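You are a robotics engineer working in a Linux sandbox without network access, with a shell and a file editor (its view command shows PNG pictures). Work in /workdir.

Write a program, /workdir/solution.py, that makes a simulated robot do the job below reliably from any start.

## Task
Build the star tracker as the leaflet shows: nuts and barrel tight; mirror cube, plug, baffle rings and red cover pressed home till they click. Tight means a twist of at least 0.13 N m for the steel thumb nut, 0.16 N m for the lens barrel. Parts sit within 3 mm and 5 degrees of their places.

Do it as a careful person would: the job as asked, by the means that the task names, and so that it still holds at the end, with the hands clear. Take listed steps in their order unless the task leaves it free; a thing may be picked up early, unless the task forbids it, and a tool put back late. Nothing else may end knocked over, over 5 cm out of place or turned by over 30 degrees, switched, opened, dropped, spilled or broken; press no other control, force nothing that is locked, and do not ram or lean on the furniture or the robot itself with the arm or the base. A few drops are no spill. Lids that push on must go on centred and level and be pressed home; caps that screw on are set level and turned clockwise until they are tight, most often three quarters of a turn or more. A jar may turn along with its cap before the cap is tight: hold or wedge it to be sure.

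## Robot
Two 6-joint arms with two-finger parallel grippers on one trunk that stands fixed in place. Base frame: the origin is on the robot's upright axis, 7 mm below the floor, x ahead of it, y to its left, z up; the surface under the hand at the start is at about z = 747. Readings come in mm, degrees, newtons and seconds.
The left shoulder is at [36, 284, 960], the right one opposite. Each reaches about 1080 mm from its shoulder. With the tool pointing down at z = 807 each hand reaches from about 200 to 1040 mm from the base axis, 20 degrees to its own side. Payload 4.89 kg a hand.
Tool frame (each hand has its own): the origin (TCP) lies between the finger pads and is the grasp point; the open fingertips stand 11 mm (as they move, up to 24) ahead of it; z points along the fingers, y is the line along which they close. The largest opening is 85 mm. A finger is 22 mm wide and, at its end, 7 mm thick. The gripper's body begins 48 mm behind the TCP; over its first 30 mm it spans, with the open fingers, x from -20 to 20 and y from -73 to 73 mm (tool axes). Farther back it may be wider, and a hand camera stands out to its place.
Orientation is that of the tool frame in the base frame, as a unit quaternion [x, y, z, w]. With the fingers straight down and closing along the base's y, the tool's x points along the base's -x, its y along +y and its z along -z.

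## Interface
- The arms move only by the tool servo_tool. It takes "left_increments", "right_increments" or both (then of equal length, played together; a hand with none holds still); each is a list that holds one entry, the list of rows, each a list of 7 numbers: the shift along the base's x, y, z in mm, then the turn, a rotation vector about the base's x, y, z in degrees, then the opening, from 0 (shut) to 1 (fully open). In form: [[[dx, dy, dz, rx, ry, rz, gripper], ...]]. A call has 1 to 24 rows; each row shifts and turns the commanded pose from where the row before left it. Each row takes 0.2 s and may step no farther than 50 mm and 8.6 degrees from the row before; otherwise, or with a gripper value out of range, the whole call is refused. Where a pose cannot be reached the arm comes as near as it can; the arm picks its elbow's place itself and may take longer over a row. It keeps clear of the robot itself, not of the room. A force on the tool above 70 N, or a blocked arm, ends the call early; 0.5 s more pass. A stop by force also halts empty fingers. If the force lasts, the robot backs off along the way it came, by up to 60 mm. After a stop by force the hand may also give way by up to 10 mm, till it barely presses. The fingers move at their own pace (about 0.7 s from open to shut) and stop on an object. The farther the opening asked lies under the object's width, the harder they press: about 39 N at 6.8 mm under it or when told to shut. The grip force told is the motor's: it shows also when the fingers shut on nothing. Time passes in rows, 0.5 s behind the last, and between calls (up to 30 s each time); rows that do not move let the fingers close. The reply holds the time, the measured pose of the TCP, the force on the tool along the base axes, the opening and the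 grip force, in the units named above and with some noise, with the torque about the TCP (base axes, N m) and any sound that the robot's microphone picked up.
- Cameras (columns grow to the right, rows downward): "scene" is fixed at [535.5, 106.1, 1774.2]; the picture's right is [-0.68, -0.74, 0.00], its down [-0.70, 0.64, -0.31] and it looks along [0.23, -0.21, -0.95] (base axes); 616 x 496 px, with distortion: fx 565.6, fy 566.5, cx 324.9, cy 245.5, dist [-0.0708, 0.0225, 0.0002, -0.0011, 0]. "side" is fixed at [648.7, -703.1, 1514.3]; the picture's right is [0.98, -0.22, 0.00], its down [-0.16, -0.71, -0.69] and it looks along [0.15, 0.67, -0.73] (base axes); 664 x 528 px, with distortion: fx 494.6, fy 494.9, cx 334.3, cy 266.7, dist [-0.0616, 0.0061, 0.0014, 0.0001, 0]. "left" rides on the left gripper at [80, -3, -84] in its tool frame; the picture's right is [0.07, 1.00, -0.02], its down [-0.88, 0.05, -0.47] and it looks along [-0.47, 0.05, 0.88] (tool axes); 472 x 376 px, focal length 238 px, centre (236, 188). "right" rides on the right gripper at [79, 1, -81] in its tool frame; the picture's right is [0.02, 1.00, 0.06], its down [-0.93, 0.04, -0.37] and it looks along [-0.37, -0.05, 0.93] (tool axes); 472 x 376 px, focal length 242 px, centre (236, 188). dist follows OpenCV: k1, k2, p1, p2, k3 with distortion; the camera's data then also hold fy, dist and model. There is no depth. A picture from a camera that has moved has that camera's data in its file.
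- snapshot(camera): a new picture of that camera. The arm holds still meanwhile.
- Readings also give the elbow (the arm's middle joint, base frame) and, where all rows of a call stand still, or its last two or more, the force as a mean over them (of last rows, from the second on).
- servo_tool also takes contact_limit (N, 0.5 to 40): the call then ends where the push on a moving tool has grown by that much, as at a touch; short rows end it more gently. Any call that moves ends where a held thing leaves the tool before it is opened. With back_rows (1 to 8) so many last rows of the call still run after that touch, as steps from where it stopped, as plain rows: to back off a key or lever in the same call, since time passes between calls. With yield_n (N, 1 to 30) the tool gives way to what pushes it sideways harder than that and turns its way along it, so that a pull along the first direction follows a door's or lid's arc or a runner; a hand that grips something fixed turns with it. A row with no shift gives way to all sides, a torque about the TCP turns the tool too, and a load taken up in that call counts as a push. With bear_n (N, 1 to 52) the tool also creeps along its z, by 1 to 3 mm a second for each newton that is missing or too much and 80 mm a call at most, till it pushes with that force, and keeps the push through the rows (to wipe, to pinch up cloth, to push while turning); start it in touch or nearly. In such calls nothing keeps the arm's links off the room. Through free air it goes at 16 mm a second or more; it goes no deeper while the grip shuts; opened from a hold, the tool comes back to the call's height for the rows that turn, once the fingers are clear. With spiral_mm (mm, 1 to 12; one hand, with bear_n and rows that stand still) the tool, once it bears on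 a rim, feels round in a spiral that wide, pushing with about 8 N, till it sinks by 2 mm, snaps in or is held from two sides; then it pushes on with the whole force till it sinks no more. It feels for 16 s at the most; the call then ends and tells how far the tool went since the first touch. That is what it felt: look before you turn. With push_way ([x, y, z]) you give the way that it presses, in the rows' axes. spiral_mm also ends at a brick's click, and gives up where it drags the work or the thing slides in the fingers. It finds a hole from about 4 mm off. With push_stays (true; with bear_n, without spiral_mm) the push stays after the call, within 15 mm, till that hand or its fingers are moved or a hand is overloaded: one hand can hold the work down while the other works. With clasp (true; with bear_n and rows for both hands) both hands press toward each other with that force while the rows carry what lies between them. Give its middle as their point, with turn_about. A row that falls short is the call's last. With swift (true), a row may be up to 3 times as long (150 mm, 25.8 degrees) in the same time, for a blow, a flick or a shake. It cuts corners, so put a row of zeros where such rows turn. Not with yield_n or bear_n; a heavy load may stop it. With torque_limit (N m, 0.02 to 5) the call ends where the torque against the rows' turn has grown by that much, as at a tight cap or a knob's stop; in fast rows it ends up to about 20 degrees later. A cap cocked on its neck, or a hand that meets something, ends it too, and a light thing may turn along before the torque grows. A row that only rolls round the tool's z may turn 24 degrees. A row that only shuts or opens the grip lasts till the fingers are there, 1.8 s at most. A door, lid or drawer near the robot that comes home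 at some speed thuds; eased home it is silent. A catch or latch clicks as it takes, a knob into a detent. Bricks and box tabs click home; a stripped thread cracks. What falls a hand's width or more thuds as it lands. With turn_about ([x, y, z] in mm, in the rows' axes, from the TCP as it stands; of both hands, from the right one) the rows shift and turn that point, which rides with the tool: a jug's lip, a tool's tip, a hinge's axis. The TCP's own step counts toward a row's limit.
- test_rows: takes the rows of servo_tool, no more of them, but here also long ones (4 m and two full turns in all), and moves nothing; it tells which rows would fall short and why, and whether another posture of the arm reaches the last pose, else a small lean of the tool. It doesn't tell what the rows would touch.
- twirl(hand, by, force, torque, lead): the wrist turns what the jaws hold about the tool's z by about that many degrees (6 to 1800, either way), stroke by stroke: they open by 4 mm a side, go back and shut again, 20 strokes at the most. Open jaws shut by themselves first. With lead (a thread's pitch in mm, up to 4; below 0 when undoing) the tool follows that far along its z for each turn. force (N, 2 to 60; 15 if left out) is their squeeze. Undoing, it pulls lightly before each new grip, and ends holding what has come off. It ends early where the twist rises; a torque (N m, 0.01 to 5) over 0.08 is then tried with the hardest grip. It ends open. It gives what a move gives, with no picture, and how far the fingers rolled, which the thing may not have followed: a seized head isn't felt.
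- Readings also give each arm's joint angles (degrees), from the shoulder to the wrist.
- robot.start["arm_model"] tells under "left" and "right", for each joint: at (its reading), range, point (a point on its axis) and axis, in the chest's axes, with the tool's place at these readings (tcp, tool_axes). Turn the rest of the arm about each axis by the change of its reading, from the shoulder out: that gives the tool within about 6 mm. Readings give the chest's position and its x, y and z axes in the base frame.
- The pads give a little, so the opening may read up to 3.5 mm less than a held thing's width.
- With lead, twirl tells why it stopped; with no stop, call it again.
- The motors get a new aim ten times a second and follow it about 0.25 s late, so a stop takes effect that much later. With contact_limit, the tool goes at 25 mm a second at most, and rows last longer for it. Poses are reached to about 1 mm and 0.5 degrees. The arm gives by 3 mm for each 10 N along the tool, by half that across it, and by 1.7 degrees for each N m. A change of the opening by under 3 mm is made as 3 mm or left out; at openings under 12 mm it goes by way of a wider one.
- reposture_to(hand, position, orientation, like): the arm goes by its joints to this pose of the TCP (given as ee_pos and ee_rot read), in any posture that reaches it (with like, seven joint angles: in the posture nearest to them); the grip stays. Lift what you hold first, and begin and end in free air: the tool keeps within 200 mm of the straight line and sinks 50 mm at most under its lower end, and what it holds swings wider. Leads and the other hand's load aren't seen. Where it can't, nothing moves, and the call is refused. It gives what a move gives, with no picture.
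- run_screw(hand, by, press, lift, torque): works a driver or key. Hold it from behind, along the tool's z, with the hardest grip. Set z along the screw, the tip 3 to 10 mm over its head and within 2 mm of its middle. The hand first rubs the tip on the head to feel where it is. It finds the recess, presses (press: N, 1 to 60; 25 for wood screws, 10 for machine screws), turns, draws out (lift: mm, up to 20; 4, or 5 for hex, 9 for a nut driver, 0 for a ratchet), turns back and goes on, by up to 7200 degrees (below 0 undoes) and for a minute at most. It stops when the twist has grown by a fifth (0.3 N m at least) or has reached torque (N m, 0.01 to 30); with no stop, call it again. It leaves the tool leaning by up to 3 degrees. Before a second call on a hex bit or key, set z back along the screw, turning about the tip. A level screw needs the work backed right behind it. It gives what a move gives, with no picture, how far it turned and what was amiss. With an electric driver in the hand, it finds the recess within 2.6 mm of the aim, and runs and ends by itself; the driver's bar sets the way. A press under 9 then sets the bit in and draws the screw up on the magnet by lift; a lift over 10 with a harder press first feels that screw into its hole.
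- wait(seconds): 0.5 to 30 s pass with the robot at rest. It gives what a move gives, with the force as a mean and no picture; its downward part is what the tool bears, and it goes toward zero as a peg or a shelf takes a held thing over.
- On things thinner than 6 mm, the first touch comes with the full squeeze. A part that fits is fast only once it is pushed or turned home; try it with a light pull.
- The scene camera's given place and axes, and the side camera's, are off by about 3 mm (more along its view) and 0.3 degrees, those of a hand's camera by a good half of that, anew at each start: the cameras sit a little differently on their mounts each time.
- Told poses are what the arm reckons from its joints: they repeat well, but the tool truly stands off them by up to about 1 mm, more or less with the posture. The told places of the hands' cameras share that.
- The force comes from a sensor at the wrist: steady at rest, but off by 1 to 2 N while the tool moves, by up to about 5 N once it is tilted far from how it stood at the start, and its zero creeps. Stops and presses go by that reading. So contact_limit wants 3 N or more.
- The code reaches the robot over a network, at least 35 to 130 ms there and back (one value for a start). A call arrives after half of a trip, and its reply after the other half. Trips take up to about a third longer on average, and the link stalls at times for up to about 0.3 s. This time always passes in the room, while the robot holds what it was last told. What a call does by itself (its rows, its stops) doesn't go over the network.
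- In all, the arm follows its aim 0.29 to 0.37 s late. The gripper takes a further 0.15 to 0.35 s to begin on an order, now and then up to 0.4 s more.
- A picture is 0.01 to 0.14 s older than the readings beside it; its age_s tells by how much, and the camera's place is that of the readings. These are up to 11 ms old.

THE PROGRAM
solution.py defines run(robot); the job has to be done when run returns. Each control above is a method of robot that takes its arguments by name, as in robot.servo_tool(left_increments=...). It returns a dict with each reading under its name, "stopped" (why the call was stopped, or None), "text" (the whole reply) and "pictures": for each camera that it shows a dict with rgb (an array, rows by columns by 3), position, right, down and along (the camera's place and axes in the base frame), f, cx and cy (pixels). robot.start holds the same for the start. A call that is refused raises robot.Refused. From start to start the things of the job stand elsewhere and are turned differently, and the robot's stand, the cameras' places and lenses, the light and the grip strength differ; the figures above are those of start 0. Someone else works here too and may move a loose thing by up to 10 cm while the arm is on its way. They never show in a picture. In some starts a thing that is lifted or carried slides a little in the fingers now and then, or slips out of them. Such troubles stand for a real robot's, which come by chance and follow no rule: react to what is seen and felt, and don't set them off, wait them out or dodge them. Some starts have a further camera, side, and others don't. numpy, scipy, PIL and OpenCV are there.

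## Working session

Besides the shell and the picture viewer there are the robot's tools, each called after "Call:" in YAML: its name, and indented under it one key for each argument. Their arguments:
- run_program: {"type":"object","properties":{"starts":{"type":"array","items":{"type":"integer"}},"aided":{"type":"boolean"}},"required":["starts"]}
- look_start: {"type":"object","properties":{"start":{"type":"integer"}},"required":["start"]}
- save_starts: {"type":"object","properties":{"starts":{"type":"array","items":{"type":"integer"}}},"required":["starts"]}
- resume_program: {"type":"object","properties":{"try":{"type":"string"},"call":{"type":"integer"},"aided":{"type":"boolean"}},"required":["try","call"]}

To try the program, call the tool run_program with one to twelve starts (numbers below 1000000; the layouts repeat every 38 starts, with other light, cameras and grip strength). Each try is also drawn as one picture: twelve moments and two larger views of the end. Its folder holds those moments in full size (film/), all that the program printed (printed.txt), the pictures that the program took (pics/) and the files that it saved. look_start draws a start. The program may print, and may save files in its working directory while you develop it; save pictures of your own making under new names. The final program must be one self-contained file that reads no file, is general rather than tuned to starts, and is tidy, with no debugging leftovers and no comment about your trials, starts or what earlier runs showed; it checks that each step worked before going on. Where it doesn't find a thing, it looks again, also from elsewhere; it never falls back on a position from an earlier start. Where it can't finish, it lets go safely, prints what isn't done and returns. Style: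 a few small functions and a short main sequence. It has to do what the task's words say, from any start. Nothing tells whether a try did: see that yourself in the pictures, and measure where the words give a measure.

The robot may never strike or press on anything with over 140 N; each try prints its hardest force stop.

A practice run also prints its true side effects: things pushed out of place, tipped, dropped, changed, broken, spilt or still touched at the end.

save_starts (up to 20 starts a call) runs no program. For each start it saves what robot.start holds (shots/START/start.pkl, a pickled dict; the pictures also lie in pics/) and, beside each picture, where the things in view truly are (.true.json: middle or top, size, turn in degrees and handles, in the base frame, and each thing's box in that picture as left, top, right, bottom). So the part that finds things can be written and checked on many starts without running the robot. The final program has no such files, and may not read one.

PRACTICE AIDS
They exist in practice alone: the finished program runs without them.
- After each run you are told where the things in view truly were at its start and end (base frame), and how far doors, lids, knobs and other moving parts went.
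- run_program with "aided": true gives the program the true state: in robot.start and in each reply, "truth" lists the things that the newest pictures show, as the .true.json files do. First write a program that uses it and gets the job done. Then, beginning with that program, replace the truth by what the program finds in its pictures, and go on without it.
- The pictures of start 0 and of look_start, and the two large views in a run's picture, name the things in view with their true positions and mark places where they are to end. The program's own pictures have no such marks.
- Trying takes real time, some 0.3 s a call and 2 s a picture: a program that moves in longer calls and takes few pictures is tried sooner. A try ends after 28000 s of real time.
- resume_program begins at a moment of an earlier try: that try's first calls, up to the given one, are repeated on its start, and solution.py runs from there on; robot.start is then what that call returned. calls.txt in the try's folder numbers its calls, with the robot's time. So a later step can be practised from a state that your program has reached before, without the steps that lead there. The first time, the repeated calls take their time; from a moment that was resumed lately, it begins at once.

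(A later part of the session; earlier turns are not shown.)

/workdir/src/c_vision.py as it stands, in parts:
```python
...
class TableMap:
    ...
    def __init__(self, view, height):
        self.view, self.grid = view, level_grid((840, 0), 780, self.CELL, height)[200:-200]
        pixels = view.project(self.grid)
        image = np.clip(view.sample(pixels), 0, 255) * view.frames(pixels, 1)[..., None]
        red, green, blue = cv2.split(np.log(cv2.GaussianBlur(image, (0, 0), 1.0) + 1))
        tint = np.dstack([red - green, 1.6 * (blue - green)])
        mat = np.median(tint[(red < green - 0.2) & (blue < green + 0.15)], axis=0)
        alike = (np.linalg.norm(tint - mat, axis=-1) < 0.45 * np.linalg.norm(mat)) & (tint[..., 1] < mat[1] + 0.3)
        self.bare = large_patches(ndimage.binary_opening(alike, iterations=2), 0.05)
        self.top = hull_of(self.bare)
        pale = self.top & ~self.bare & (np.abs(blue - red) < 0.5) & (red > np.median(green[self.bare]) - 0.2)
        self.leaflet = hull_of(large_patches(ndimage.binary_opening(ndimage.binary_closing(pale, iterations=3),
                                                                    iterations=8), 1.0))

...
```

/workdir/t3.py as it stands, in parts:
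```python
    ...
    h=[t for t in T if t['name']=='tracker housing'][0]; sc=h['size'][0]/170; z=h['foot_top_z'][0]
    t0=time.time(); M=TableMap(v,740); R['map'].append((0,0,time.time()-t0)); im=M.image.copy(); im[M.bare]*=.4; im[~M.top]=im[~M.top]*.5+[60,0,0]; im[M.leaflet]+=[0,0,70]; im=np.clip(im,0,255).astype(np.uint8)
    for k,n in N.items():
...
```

View /workdir/v/a.png

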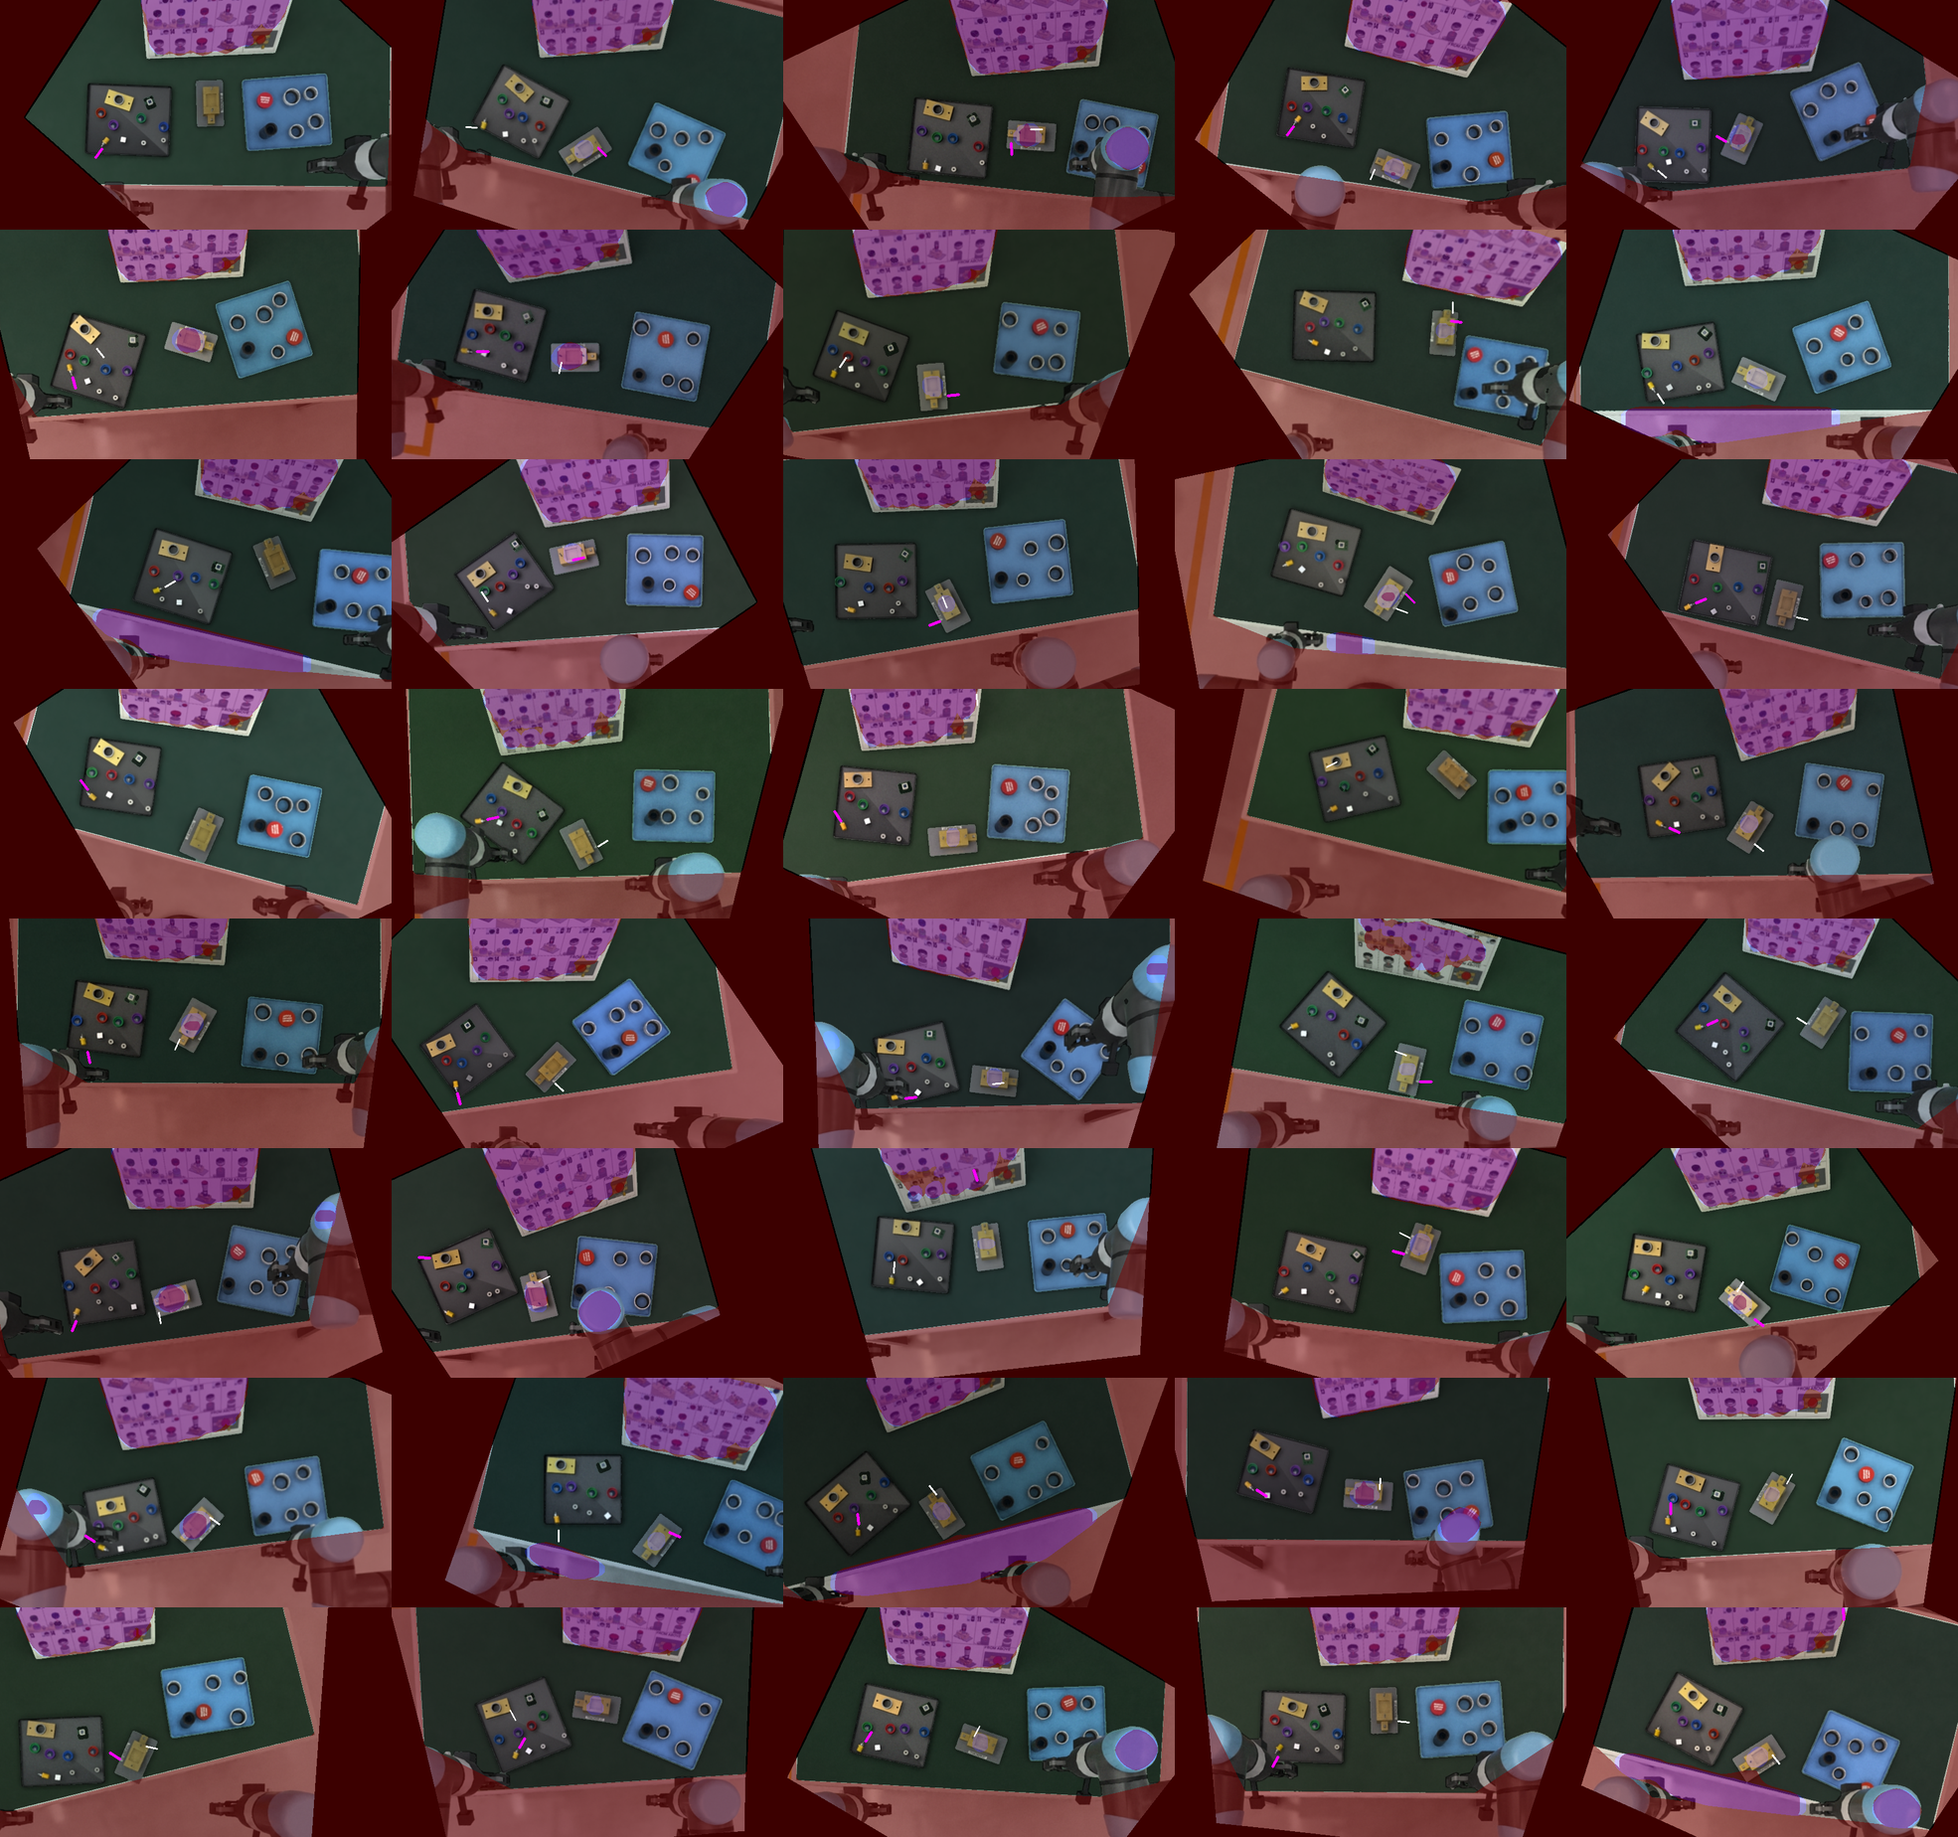

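```bash
cd /workdir; sed -i 's/im=M.image.copy()/im=v.sample(v.project(M.grid))/; s/v\/a.png.,.42/v\/a.png'"'"',.33/' t3.py; sed -i 's/level_grid((840, 0), 780, self.CELL, height)\[200:-200\]/level_grid((840, 0), 900, self.CELL, height)[260:-260]/' src/c_vision.py; time python3 t3.py 1
```

```text
0 ring 49 0.83 0.84 | 0 ring 53 0.85 0.87 | 0 ring 57 0.83 0.83 | 1 cover 0.29 0.34 | 2 cover 0.19 0.32 | 2 ring 45 0 0.49 | 2 ring 49 0.46 0.49 | 2 ring 57 0.64 0.69 | 4 cover 0.29 0.39 | 4 ring 49 0 0.79 | 5 board 0.49 0.37 | 6 board 0.39 0.28 | 8 ring 45 0 0.65 | 8 ring 57 0 0.83 | 9 ring 49 0.87 0.88 | 9 ring 57 0.84 0.88 | 10 ring 57 0.64 0.83 | 11 red cell 0.76 0.84 | 13 ring 49 0.82 0.84 | 16 ring 49 0.81 0.83 | 17 ring 49 0.77 0.82 | 17 ring 57 0.81 0.84 | 18 ring 53 0.78 0.79 | 18 ring 57 0.77 0.8 | 19 ring 53 0.73 0.74 | 20 ring 53 0.43 0.73 | 21 ring 57 0.84 0.87 | 22 ring 49 0.42 0.82 | 22 ring 57 0 0.86 | 23 ring 57 0.81 0.82 | 24 ring 53 0.8 0.82 | 25 ring 45 0.47 0.54 | 25 ring 53 0.69 0.75 | 25 red cell 0.76 0.81 | 26 ring 53 0 0.8 | 27 ring 45 0.54 0.63 | 27 ring 57 0.31 0.84 | 27 red cell 0.75 0.77 | 28 ring 57 0.82 0.85 | 29 red cell 0.78 0.84 | 30 ring 49 0.77 0.79 | 30 ring 53 0.76 0.77 | 30 ring 57 0.74 0.78 | 33 ring 53 0.52 0.81 | 34 ring 53 0.88 0.9 | 34 ring 57 0.88 0.9 | 34 red cell 0.77 0.87 | 37 ring 53 0.43 0.83 | 38 ring 53 0.78 0.82 | 38 red cell 0.78 0.78 | 39 cover 0.22 0.35 | 39 ring 49 0.81 0.83 | 
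map [0. 0. 0.] [0. 0. 0.] 0.09
housing [0.61 0.64 0.74] [0.41 0.44 0.46] 3.47
board [0.39 0.6  0.69] [0.31 0.36 0.41] 1.9
mount [0.82 0.84 0.87] [0.51 0.56 0.59] 0.9
nut [0.76 0.81 0.88] [0.56 0.61 0.63] 0.18
cube [0.87 0.91 0.93] [0.91 0.93 0.95] 0.22
barrel [0.58 0.68 0.73] [0.76 0.82 0.9 ] 0.23
cover [0.19 0.54 0.82] [0.35 0.4  0.42] 0.16
ring 45 [0.   0.59 0.84] [0.59 0.66 0.69] 0.23
ring 49 [0.   0.7  0.84] [0.8  0.85 0.88] 0.23
ring 53 [0.   0.65 0.84] [0.81 0.86 0.9 ] 0.24
ring 57 [0.   0.64 0.82] [0.82 0.87 0.9 ] 0.24
purple cell [0.52 0.71 0.75] [0.14 0.14 0.47] 0.17
green cell [0.6  0.68 0.73] [0.4  0.46 0.54] 0.16
blue cell [0.65 0.72 0.77] [0.48 0.59 0.65] 0.18
red cell [0.71 0.74 0.77] [0.59 0.78 0.87] 0.15
plug [0.31 0.37 0.41] [0.37 0.42 0.44] 2.38
real	7m27.954s
user	7m32.502s
sys	0m2.746s
```

```bash
cd /workdir && ls && cat src/a_motion.py
```

```text
cam.py
dims.py
exp.py
meas.py
pics
runs
shots
solution.py
src
start0
t1.py
t2.py
t3.py
v
"""Builds the star tracker with two arms, guided by the hand cameras and by touch."""
import itertools

import cv2
import numpy as np
from scipy import ndimage
from scipy.optimize import least_squares
from scipy.spatial.transform import Rotation as Rot

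UP = np.array([0.0, 0.0, 1.0])
DOWN = Rot.from_quat([0, 1, 0, 0])
FULL_OPENING = 85.0


class Trouble(Exception):
    """A step did not work."""


def wrap(angle, period=360.0):
    return (angle + period / 2) % period - period / 2


def turn(yaw):
    return Rot.from_euler("z", yaw, degrees=True)


def heading(yaw):
    return np.array([np.cos(np.radians(yaw)), np.sin(np.radians(yaw)), 0.0])


def tool(yaw, pitch=0.0):
    """Fingers down and camera behind the heading `yaw`; pitch swings the fingers forward."""
    return turn(yaw) * Rot.from_euler("y", -pitch, degrees=True) * DOWN


def tip_lead(opening):
    """How far the fingertips stand ahead of the TCP."""
    return float(np.interp(opening, [0, 17, 34, 51, 68, 85], [23.8, 24.1, 23.0, 20.9, 16.7, 11.0]))


class Arm:
    """One arm, moved by absolute poses."""

    def __init__(self, robot, name):
        self.robot, self.name, self.reply = robot, name, robot.start
        model = robot.start["arm_model"][name]
        joints = np.array(model["point"] + [model["tcp"]])
        self.shoulder = joints[0] + robot.start["chest position"]
        across = np.array(model["axis"][1])
        self.side_step = (joints[5] - joints[0]) @ across
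        self.wrist, self.hand = np.abs(np.array(model["axis"][5:]) @ (joints[7] - joints[5]))
        links = np.diff(joints[2:5], axis=0)
        self.length = np.linalg.norm(links - np.outer(links @ across, across), axis=1).sum()
        self.opening = FULL_OPENING
        self.aim_pos, self.aim_rot = self.pos, self.rot

    pos = property(lambda self: np.array(self.reply[self.name + "_ee_pos"]))
    rot = property(lambda self: Rot.from_quat(self.reply[self.name + "_ee_rot"]))
    force = property(lambda self: np.array(self.reply[self.name + "_ft_force"]))
    width = property(lambda self: self.reply[self.name + "_grip_width"])

    def posture(self, pos, rot):
        """The arm's spare reach (mm), its bearing and the wrist's roll (degrees) at a pose."""
        x, _, z = rot.as_matrix().T
        wrist = pos - self.hand * z - self.shoulder
        bearing = np.degrees(np.arctan2(wrist[1], wrist[0])
                             - np.arcsin(self.side_step / np.hypot(*wrist[:2])))
        ahead = np.cross(z, heading(bearing + 90))
        ahead /= np.linalg.norm(ahead)
        end = wrist - self.wrist * ahead
        roll = np.degrees(np.arctan2(np.cross(ahead, x) @ z, -ahead @ x))
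        return self.length - np.hypot(end @ heading(bearing), end[2]), bearing, roll

    def reaches(self, pos, rot, spare=8.0):
        room, _, roll = self.posture(np.asarray(pos, float), rot)
        return room >= spare and abs(roll) < 168

    def lean_and_yaw(self, pos, rot):
        """Splits an orientation into a lean and a yaw within the wrist's range."""
        lean = Rot.align_vectors([rot.apply(UP)], [-UP])[0]
        yaw = (lean.inv() * rot * DOWN.inv()).as_rotvec(degrees=True)[2]
        bearing = self.posture(pos, rot)[1]
        return np.r_[lean.as_rotvec(degrees=True), bearing + wrap(yaw - bearing)]

    def rows_to(self, pos, rot=None, step=40.0, swing=8.0):
        """Rows from the commanded pose to another, which becomes the commanded pose."""
        pos, rot = np.array(pos, float), self.aim_rot if rot is None else rot
        first, last = self.lean_and_yaw(self.aim_pos, self.aim_rot), self.lean_and_yaw(pos, rot)
        angle = np.linalg.norm((last - first)[:3]) + abs(last[3] - first[3])
        count = int(max(np.linalg.norm(pos - self.aim_pos) / step, angle / swing)) + 1
        rows, before = [], self.aim_rot
        for way in np.linspace(first, last, count + 1)[1:]:
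            now = Rot.from_rotvec(way[:3], degrees=True) * tool(way[3])
            rows.append([*(pos - self.aim_pos) / count, *(now * before.inv()).as_rotvec(degrees=True)])
            before = now
        self.aim_pos, self.aim_rot = pos, rot
        return rows

    def play(self, rows, **options):
        rows = [[float(v) for v in row] + [self.opening / FULL_OPENING] for row in rows]
        for i in range(0, len(rows), 24):
            self.reply = self.robot.servo_tool(**{self.name + "_increments": [rows[i:i + 24]]}, **options)
            if self.reply["stopped"]:
                break
        return self.reply["stopped"]

    def move(self, pos, rot=None, step=40.0):
        stopped = self.play(self.rows_to(pos, rot, step))
        if stopped or np.linalg.norm(self.pos - pos) > 6:
            self.aim_pos, self.aim_rot = self.pos, self.rot
            raise Trouble(f"the {self.name} arm fell short of {np.round(pos)}: {stopped}")

    def jaws(self, opening):
        self.opening = float(np.clip(opening, 0, FULL_OPENING))
        self.play([[0] * 6])

    def look(self):
        return self.robot.snapshot(camera=self.name)["pictures"][self.name]
```

```bash
cd /workdir && cat src/b_models.py && cat src/c_vision.py
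```

```text
# ---------------------------------------------------------------- shapes of the parts

class Solid:
    """An upright cylinder (size: diameter) or box (size: two sides); with no height, an outline."""

    def __init__(self, size, low, high=None, at=(0, 0), colour=None, foot=False):
        self.round = np.isscalar(size)
        self.half = np.broadcast_to(size, 2) / 2
        self.low, self.high = low, low if high is None else high
        self.at, self.colour, self.foot, self.plan = np.array([*at, 0.0]), colour, foot, self
        self.radius = np.hypot(*at) + self.half[0] if self.round else np.linalg.norm(np.abs(at) + self.half)
        sides = np.array([heading(a) for a in np.arange(0, 360, 15 if self.round else 90)])
        extent = self.half[0] * 0.99 if self.round else np.abs(sides[:, :2]) @ self.half
        self.faces = np.vstack([sides, UP, -UP])
        self.limits = np.r_[sides @ self.at + extent, self.high, -self.low] - 0.1

    def rim(self, gap):
        """Points round the outline at height zero, and the outline's direction at each."""
        if self.round:
            a = np.linspace(0, 2 * np.pi, max(10, int(2 * np.pi * self.half[0] / gap)), endpoint=False)
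            out = np.c_[np.cos(a), np.sin(a), 0 * a]
            return self.at + out * self.half[0], np.cross(UP, out)
        points, ways = [], []
        corners = self.corners()
        for a, b in zip(corners, np.roll(corners, -1, axis=0)):
            length = np.linalg.norm(b - a)
            points += list(np.linspace(a, b, max(4, int(length / gap)))[1:-1])
            ways += [(b - a) / length] * (len(points) - len(ways))
        return np.array(points), np.array(ways)

    def gap_to(self, points):
        """The level distance from the outline, below zero inside it."""
        off = np.abs(points - self.at)[..., :2]
        return np.linalg.norm(off, axis=-1) - self.half[0] if self.round else (off - self.half).max(axis=-1)

    def corners(self):
        return self.at + np.array([[1, 1, 0], [-1, 1, 0], [-1, -1, 0], [1, -1, 0]]) * [*self.half, 0]

    def edges(self, eye, gap):
        points, ways = self.rim(gap)
        found = [(points + self.high * UP, ways)] + self.foot * [(points + self.low * UP, ways)]
        posts = self.corners()
        if self.round:
            to_eye = (eye - self.at)[:2]
            spread = np.arccos(min(1.0, self.half[0] / np.hypot(*to_eye)))
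            posts = [self.at + self.half[0] * heading(np.degrees(np.arctan2(*to_eye[::-1]) + side * spread))
                     for side in (-1, 1) if spread > 0.5]
        levels = np.arange(self.high - gap, self.low + gap / 2, -gap)
        found += [(post + np.outer(levels, UP), np.tile(UP, (len(levels), 1))) for post in posts]
        return np.vstack([p for p, _ in found]), np.vstack([w for _, w in found])

    def hides(self, points, eye):
        if self.high == self.low:
            return np.zeros(len(points), bool)
        rate = (eye - points) @ self.faces.T + 1e-9
        reach = (self.limits - points @ self.faces.T) / rate
        return np.where(rate < 0, reach, 0).max(axis=1) < np.where(rate > 0, reach, 1).min(axis=1)


class Lying(Solid):
    """A solid whose axis lies along x, `lift` above the ground."""

    def __init__(self, size, low, high, lift, colour=None):
        super().__init__(size, low, high, (lift, 0), foot=True)
        self.plan = Solid((high - low, 2 * self.half[1]), lift, at=((low + high) / 2, 0), colour=colour)

    def edges(self, eye, gap):
        return tuple(a[:, ::-1] for a in super().edges(eye[::-1], gap))

    def hides(self, points, eye):
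        return super().hides(points[:, ::-1], eye[::-1])


class Shape:
    """A part at its nominal size; it looks the same after a turn of `period` (0: any turn)."""

    def __init__(self, period, *solids):
        self.period, self.solids = period, solids
        self.faces = [solid.plan for solid in solids if solid.plan.colour]
        self.radius = max(solid.plan.radius for solid in solids)

    def edges(self, eye, gap):
        found = [solid.edges(eye, gap) for solid in self.solids]
        points, ways = np.vstack([p for p, _ in found]), np.vstack([w for _, w in found])
        owner = np.concatenate([np.full(len(p), i) for i, (p, _) in enumerate(found)])
        seen = ~self.hides(points, eye)
        return points[seen], ways[seen], owner[seen]

    def hides(self, points, eye):
        return np.any([solid.hides(points, eye) for solid in self.solids], axis=0)


class Body:
    """A shape at a place."""

    def __init__(self, shape, pos, rot, scale=1.0):
        self.shape, self.pos, self.rot, self.scale = shape, np.array(pos, float), rot, scale

    def at(self, local):
        return self.pos + self.scale * self.rot.apply(local)

    def local(self, points):
        return self.rot.inv().apply(points - self.pos) / self.scale

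    def hides(self, points, eye):
        return self.shape.hides(self.local(points), self.local(eye))

    @property
    def yaw(self):
        x = self.rot.apply([1, 0, 0])
        return float(np.degrees(np.arctan2(x[1], x[0])))


def gripper_shape(opening):
    """The fingers and their links in the tool's frame, a little oversize."""
    tip, solids = tip_lead(opening), [Solid((76, 80), -120, -58), Solid((42, 150), -120, -46)]
    for side in (-1, 1):
        solids += [Solid((25, 11), tip - 40, tip + 2, (0, side * (opening / 2 + 4))),
                   Solid((25, 16), tip - 40, tip - 12, (0, side * (opening / 2 + 8))),
                   Solid((42, 34), -60, tip - 36, (0, side * (opening / 2 + 13)))]
    return Shape(180, *solids)


def cell_shape(colour):
    return Shape(0, Solid(36.2, 5.5, 16, colour=colour, foot=True), Solid(30.3, 16))


def ring_shape(diameter):
    return Shape(0, Solid(diameter + 0.5, 7, 21.8, colour="steel", foot=True), Solid(diameter - 6, 21.8, colour="any"))


HOUSING = Shape(360, Solid((170, 100), 0, 7.6, colour="any"), Solid((96, 56), 8, 40, colour="gold"),
                Solid((32, 23), 8, 29.5, (-64, 0), "gold"), Solid((45.4, 37.4), 40),
                Solid((7.5, 7.5), 30, 38, (-68, 0)))
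SHAPES = {
    "housing": HOUSING,
    "board": Shape(180, Solid((44.4, 36.3), 0, 1.6, colour="green"), Solid((18.4, 18.4), 2, 14, colour="steel", foot=True),
                   Solid((11.5, 11.5), 14.1, colour="any")),
    "mount": Shape(180, Solid((96.5, 52.5), 0, 11.9, colour="gold"), Solid(35.8, 12, 20, colour="any"), Solid(29.2, 20),
                   Solid(5.2, 11.9, at=(38, 0)), Solid(5.2, 11.9, at=(-38, 0))),
    "nut": Shape(0, Solid(17.4, 8, 19, colour="steel"), Solid(5, 19, colour="any")),
    "cube": Shape(90, Solid((18.5, 18.5), 0, 18, colour="mirror", foot=True)),
    "plug": Shape(360, Lying(17, -14, 8, 8.6, "gold"), Lying((17.2, 17.2), 3, 8, 8.6), Lying(16.4, 8, 16, 8.6, "any"),
                  Lying(5, 16, 23, 8.6, "any")),
    "barrel": Shape(0, Solid(45.1, 0, 61.7, colour="black", foot=True), Solid(37.5, 61.7, colour="any")),
    "cover": Shape(0, Solid(57.3, 6, 14.4, colour="red", foot=True)),
    **{colour + " cell": cell_shape(colour) for colour in ("purple", "green", "blue", "red")},
    **{f"ring {diameter}": ring_shape(diameter) for diameter in (45, 49, 53, 57)},
}


# ---------------------------------------------------------------- seeing

class View:
    """A picture, its camera, and the bodies that stand in its way."""

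    def __init__(self, picture, trim=None, screens=()):
        self.picture, self.screens = picture, list(screens)
        self.trim = np.zeros(6) if trim is None else trim
        self.told_axes = np.array([picture[k] for k in ("right", "down", "along")], float)
        self.image = cv2.GaussianBlur(np.asarray(picture["rgb"], np.float32), (0, 0), 0.6)

    axes = property(lambda self: Rot.from_rotvec(-self.trim[3:]).as_matrix() @ self.told_axes)
    eye = property(lambda self: self.picture["position"] + self.trim[:3] @ self.told_axes)

    def project(self, points):
        cam = self.picture
        q = (points - self.eye) @ self.axes.T
        x, y = (q[..., i] / np.maximum(q[..., 2], 1.0) for i in (0, 1))
        if cam.get("dist") is not None:
            k1, k2, p1, p2, k3 = cam["dist"]
            r = np.minimum(x * x + y * y, 1.5)
            gain = 1 + r * (k1 + r * (k2 + r * k3))
            x, y = (x * gain + 2 * p1 * x * y + p2 * (r + 2 * x * x),
                    y * gain + 2 * p2 * x * y + p1 * (r + 2 * y * y))
        return np.stack([cam["f"] * x + cam["cx"], cam.get("fy", cam["f"]) * y + cam["cy"]], axis=-1) - 0.5

    def sample(self, pixels, image=None):
        pixels = pixels.astype(np.float32)
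        return cv2.remap(self.image if image is None else image, pixels[..., 0], pixels[..., 1],
                         cv2.INTER_CUBIC, borderMode=cv2.BORDER_REPLICATE)

    def frames(self, pixels, margin=4):
        return np.all((pixels > margin) & (pixels < np.array(self.image.shape[1::-1]) - margin), axis=-1)

    def sees(self, points):
        seen = self.frames(self.project(points))
        for body in self.screens:
            seen &= ~body.hides(points, self.eye)
        return seen


def match_edges(body, view, span, gap=1.5):
    """For the body's visible edge points: place, pixels moved per mm, miss in pixels, contrast."""
    points, ways, owner = body.shape.edges(body.local(view.eye), gap)
    points, ways = body.at(points), body.rot.apply(ways)
    seen = view.sees(points)
    points, ways, owner = points[seen], ways[seen], owner[seen]
    if not len(points):
        return points, points, np.zeros(0), np.zeros(0), owner
    pixels = view.project(points)
    slope = np.stack([view.project(points + 0.1 * e) - pixels for e in np.eye(3)], axis=-1) / 0.1
    along = np.einsum("nij,nj->ni", slope, ways)
    along /= np.linalg.norm(along, axis=1, keepdims=True) + 1e-9
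    normal = along[:, ::-1] * [1, -1]
    steps = np.arange(-span - 1.0, span + 1.01, 0.5)
    line = pixels[:, None] + steps[:, None] * normal[:, None]
    colours = np.mean([view.sample(line + k * along[:, None]) for k in (-1.2, 0, 1.2)], axis=0)
    contrast = np.linalg.norm(colours[:, 2:] - colours[:, :-2], axis=-1)
    before, here, after = contrast[:, :-2], contrast[:, 1:-1], contrast[:, 2:]
    merit = np.where((here >= before) & (here >= after), here, 0) * np.exp(-(steps[2:-2] / span) ** 2)
    best = np.arange(len(points)), merit.argmax(axis=1)
    shift = 0.25 * (after - before)[best] / np.maximum((2 * here - before - after)[best], 1e-6)
    miss = steps[2:-2][best[1]] + np.clip(shift, -0.25, 0.25)
    return points, np.einsum("ni,nij->nj", normal, slope), miss, np.where(merit[best] > 0, here[best], 0), owner


def edge_weight(miss, contrast, span):
    return contrast ** 2 / (contrast ** 2 + 12.0 ** 2) / (1 + (miss / (0.25 * span)) ** 2)


def fit(body, views, shift=(3, 3, 0), tilt=(0, 0, 5), axes=np.eye(3), scale=0.0, trim=(0,) * 6,
        spans=(4, 3, 2, 2, 1.5, 1.5)):
    """Moves the body onto its edges in the views; gives the share of its edges that are there.

    shift (mm) and tilt (degrees) along the rows of `axes`, scale, and the camera's trim
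    (in the same axes as the trim itself) say how uncertain each value is.
    """
    doubt = np.r_[shift, np.radians(tilt), scale, trim]
    total = np.zeros(13)
    for span in spans:
        rows, misses, contrasts = [], [], []
        for view in views:
            points, pull, miss, contrast, _ = match_edges(body, view, span)
            arm = points - body.pos
            rows.append(np.c_[pull @ axes.T, np.cross(arm, pull) @ axes.T, (arm * pull).sum(axis=1) / body.scale,
                              -pull @ view.axes.T, -np.cross(points - view.eye, pull) @ view.axes.T])
            misses.append(miss)
            contrasts.append(contrast)
        rows, miss, contrast = np.vstack(rows) * doubt, np.concatenate(misses), np.concatenate(contrasts)
        if len(miss) < 8:
            return 0.0
        weighted = rows.T * edge_weight(miss, contrast, span)
        step = np.linalg.solve(weighted @ rows + np.eye(13), weighted @ miss - total)
        total += step
        step *= doubt
        body.pos = body.pos + step[:3] @ axes
        body.rot = Rot.from_rotvec(step[3:6] @ axes) * body.rot
        body.scale += step[6]
        views[0].trim += step[7:]
    return float(np.mean((np.abs(miss) < 0.8) & (contrast > 6)))


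HUES = {"red": (0, 25, 0.45), "gold": (44, 22, 0.25), "green": (138, 40, 0.25), "blue": (221, 20, 0.55),
        "purple": (268, 24, 0.35)}


def ramp(value, low, high):
    return np.clip((value - low) / (high - low), 0, 1)


def likeness(image, colour):
    """For each pixel, how well it passes for the colour (0 to 1)."""
    hue, saturation, value = cv2.split(cv2.cvtColor(np.clip(image, 1, 255) / 255, cv2.COLOR_RGB2HSV))
    saturation *= value / (value + 0.03)
    if colour in HUES:
        middle, spread, vivid = HUES[colour]
        return np.exp(-(wrap(hue - middle) / spread) ** 4) * ramp(saturation, 0.6 * vivid, 1.2 * vivid)
    shade = {"steel": ramp(value, 0.2, 0.6), "black": ramp(value, 0.6, 0.15)}.get(colour, 1.0)
    return ramp(saturation, 0.5, 0.25) * shade


def edge_field(image):
    """Edge directions, as cosine and sine of the doubled angle; they fade where contrast is low."""
    dx, dy = (cv2.Sobel(image, cv2.CV_32F, *order, scale=1 / 8) for order in ((0, 1), (1, 0)))
    xx, yy, xy = (dx * dx).sum(axis=2), (dy * dy).sum(axis=2), (dx * dy).sum(axis=2)
    return (yy - xx) / (xx + yy + 30), -2 * xy / (xx + yy + 30)


def level_grid(centre, half, cell, z):
    steps = np.arange(-int(half / cell), int(half / cell) + 1) * cell
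    return np.stack(np.meshgrid(centre[0] + steps, centre[1] + steps, [z], indexing="ij"), axis=-1)[:, :, 0]


def correlate(field, kernel):
    return cv2.filter2D(field.astype(np.float32), -1, kernel.astype(np.float32), borderType=cv2.BORDER_CONSTANT)


def peaks(field, apart, count):
    found = np.argwhere((field == ndimage.maximum_filter(field, int(apart))) & (field > 0.03))
    return [tuple(p) for p in found[np.argsort(-field[tuple(found.T)])[:count]]]


def face_kernels(face, covers, pose, cell):
    """Templates of a top face seen from above: two for its outline, one for its colour."""
    grid = level_grid((0, 0), pose.scale * face.radius + 6, cell, 0)
    points, ways = face.rim(cell / 2)
    spots = tuple((np.round(pose.at(points)[:, :2] / cell).astype(int) + len(grid) // 2).T)
    x, y, _ = pose.rot.apply(ways).T
    kernels = np.zeros((3, *grid.shape[:2]))
    np.add.at(kernels[0], spots, (x * x - y * y) / len(x))
    np.add.at(kernels[1], spots, 2 * x * y / len(x))
    local = pose.local(grid.reshape(-1, 3)).reshape(grid.shape)
    gap = face.gap_to(local)
    inside = np.all([gap < 0] + [other.gap_to(local) > 0 for other in covers], axis=0)
    around = (gap > 2) & (gap < 6)
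    kernels[2] = inside / max(1, inside.sum()) - (face.colour != "mirror") * 0.6 * around / around.sum()
    return kernels


def score_maps(shape, view, grid, scale, cell, blend=False):
    """Yields each yaw with the shape's score all over the grid; blended, one score for all yaws."""
    faces, layers = shape.faces, []
    for face in faces:
        pixels = view.project(grid + scale * face.high * UP)
        image = view.sample(pixels)
        layers.append(np.array([*edge_field(image), likeness(image, face.colour)]) * view.frames(pixels, 1))
    yaws = np.arange(0, shape.period or 1, max(4.0, np.degrees(1.5 * cell / shape.radius)))
    templates = [[face_kernels(face, faces[i + 1:], Body(shape, np.zeros(3), turn(yaw), scale), cell)
                  for i, face in enumerate(faces)] for yaw in yaws[::1 + blend]]
    if blend:
        templates = [[np.mean(kernels, axis=0) for kernels in zip(*templates)]]
    for yaw, template in zip(yaws, templates):
        terms = []
        for face, layer, kernels in zip(faces, layers, template):
            terms.append(correlate(layer[0], kernels[0]) + correlate(layer[1], kernels[1]) + 0.2 * blend)
            if face.colour != "any":
                terms.append(correlate(layer[2], kernels[2]))
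        yield yaw, np.prod(np.clip(terms, 0.02, 1), axis=0) ** (1 / len(terms))


def search(shape, view, centres, slack, floor, scale, cell, count=1):
    """The likeliest places, within `slack` of the centres, of a shape standing on `floor`: (score, body)."""
    half = shape.radius + slack + 6
    grid = np.vstack([level_grid(centre, half, cell, floor) for centre in centres])
    best, best_yaw = 0, 0
    for yaw, score in score_maps(shape, view, grid, scale, cell):
        best, best_yaw = np.maximum(best, score), np.where(score > best, yaw, best_yaw)
    best = best * np.tile(np.abs(level_grid((0, 0), half, cell, 0)).max(axis=-1) <= slack, (len(centres), 1))
    return [(float(best[p]), Body(shape, grid[p], turn(best_yaw[p]), scale)) for p in peaks(best, 24 / cell, count)]


def large_patches(mask, share):
    """The patches of a mask that have at least this share of the largest one's area."""
    labels, _ = ndimage.label(mask)
    areas = np.bincount(labels.ravel())
    areas[0] = 0
    return (areas >= max(1, share * areas.max()))[labels]


def hull_of(mask):
    filled = np.zeros(mask.shape, np.uint8)
    if mask.any():
        cv2.fillConvexPoly(filled, cv2.convexHull(np.argwhere(mask)[:, ::-1]), 1)
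    return filled > 0


class TableMap:
    """The table from above, as a fixed camera shows it."""
    CELL = 1.8

    def __init__(self, view, height):
        self.view, self.grid = view, level_grid((840, 0), 900, self.CELL, height)[260:-260]
        pixels = view.project(self.grid)
        image = np.clip(view.sample(pixels), 0, 255) * view.frames(pixels, 1)[..., None]
        red, green, blue = cv2.split(np.log(cv2.GaussianBlur(image, (0, 0), 1.0) + 1))
        tint = np.dstack([red - green, 1.6 * (blue - green)])
        mat = np.median(tint[(red < green - 0.2) & (blue < green + 0.15)], axis=0)
        alike = (np.linalg.norm(tint - mat, axis=-1) < 0.45 * np.linalg.norm(mat)) & (tint[..., 1] < mat[1] + 0.3)
        self.bare = large_patches(ndimage.binary_opening(alike, iterations=2), 0.05)
        self.top = hull_of(self.bare)
        pale = self.top & ~self.bare & (np.abs(blue - red) < 0.5) & (red > np.median(green[self.bare]) - 0.2)
        self.leaflet = hull_of(large_patches(ndimage.binary_opening(ndimage.binary_closing(pale, iterations=3),
                                                                    iterations=8), 1.0))

    def distance_to(self, mask):
        return cv2.distanceTransform((~mask).astype(np.uint8), cv2.DIST_L2, 5) * self.CELL

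    def read(self, field, points):
        index = np.round((np.asarray(points)[..., :2] - self.grid[0, 0, :2]) / self.CELL).astype(int)
        return field[tuple(np.moveaxis(np.clip(index, 0, np.array(field.shape) - 1), -1, 0))]

    def find(self, shape, floor, scale, count=6):
        """The likeliest places of a shape on the table: (score, body)."""
        grid = self.grid * [1, 1, 0] + floor * UP
        _, rough = next(score_maps(shape, self.view, grid, scale, self.CELL, blend=True))
        spots = peaks(rough * self.top * ~self.leaflet, 24 / self.CELL, count if shape.radius > 40 else 3 * count)
        return search(shape, self.view, [grid[p] for p in spots], 6 + shape.radius / 6, floor, scale,
                      1.2 + shape.radius / 80, count) if spots else []
```

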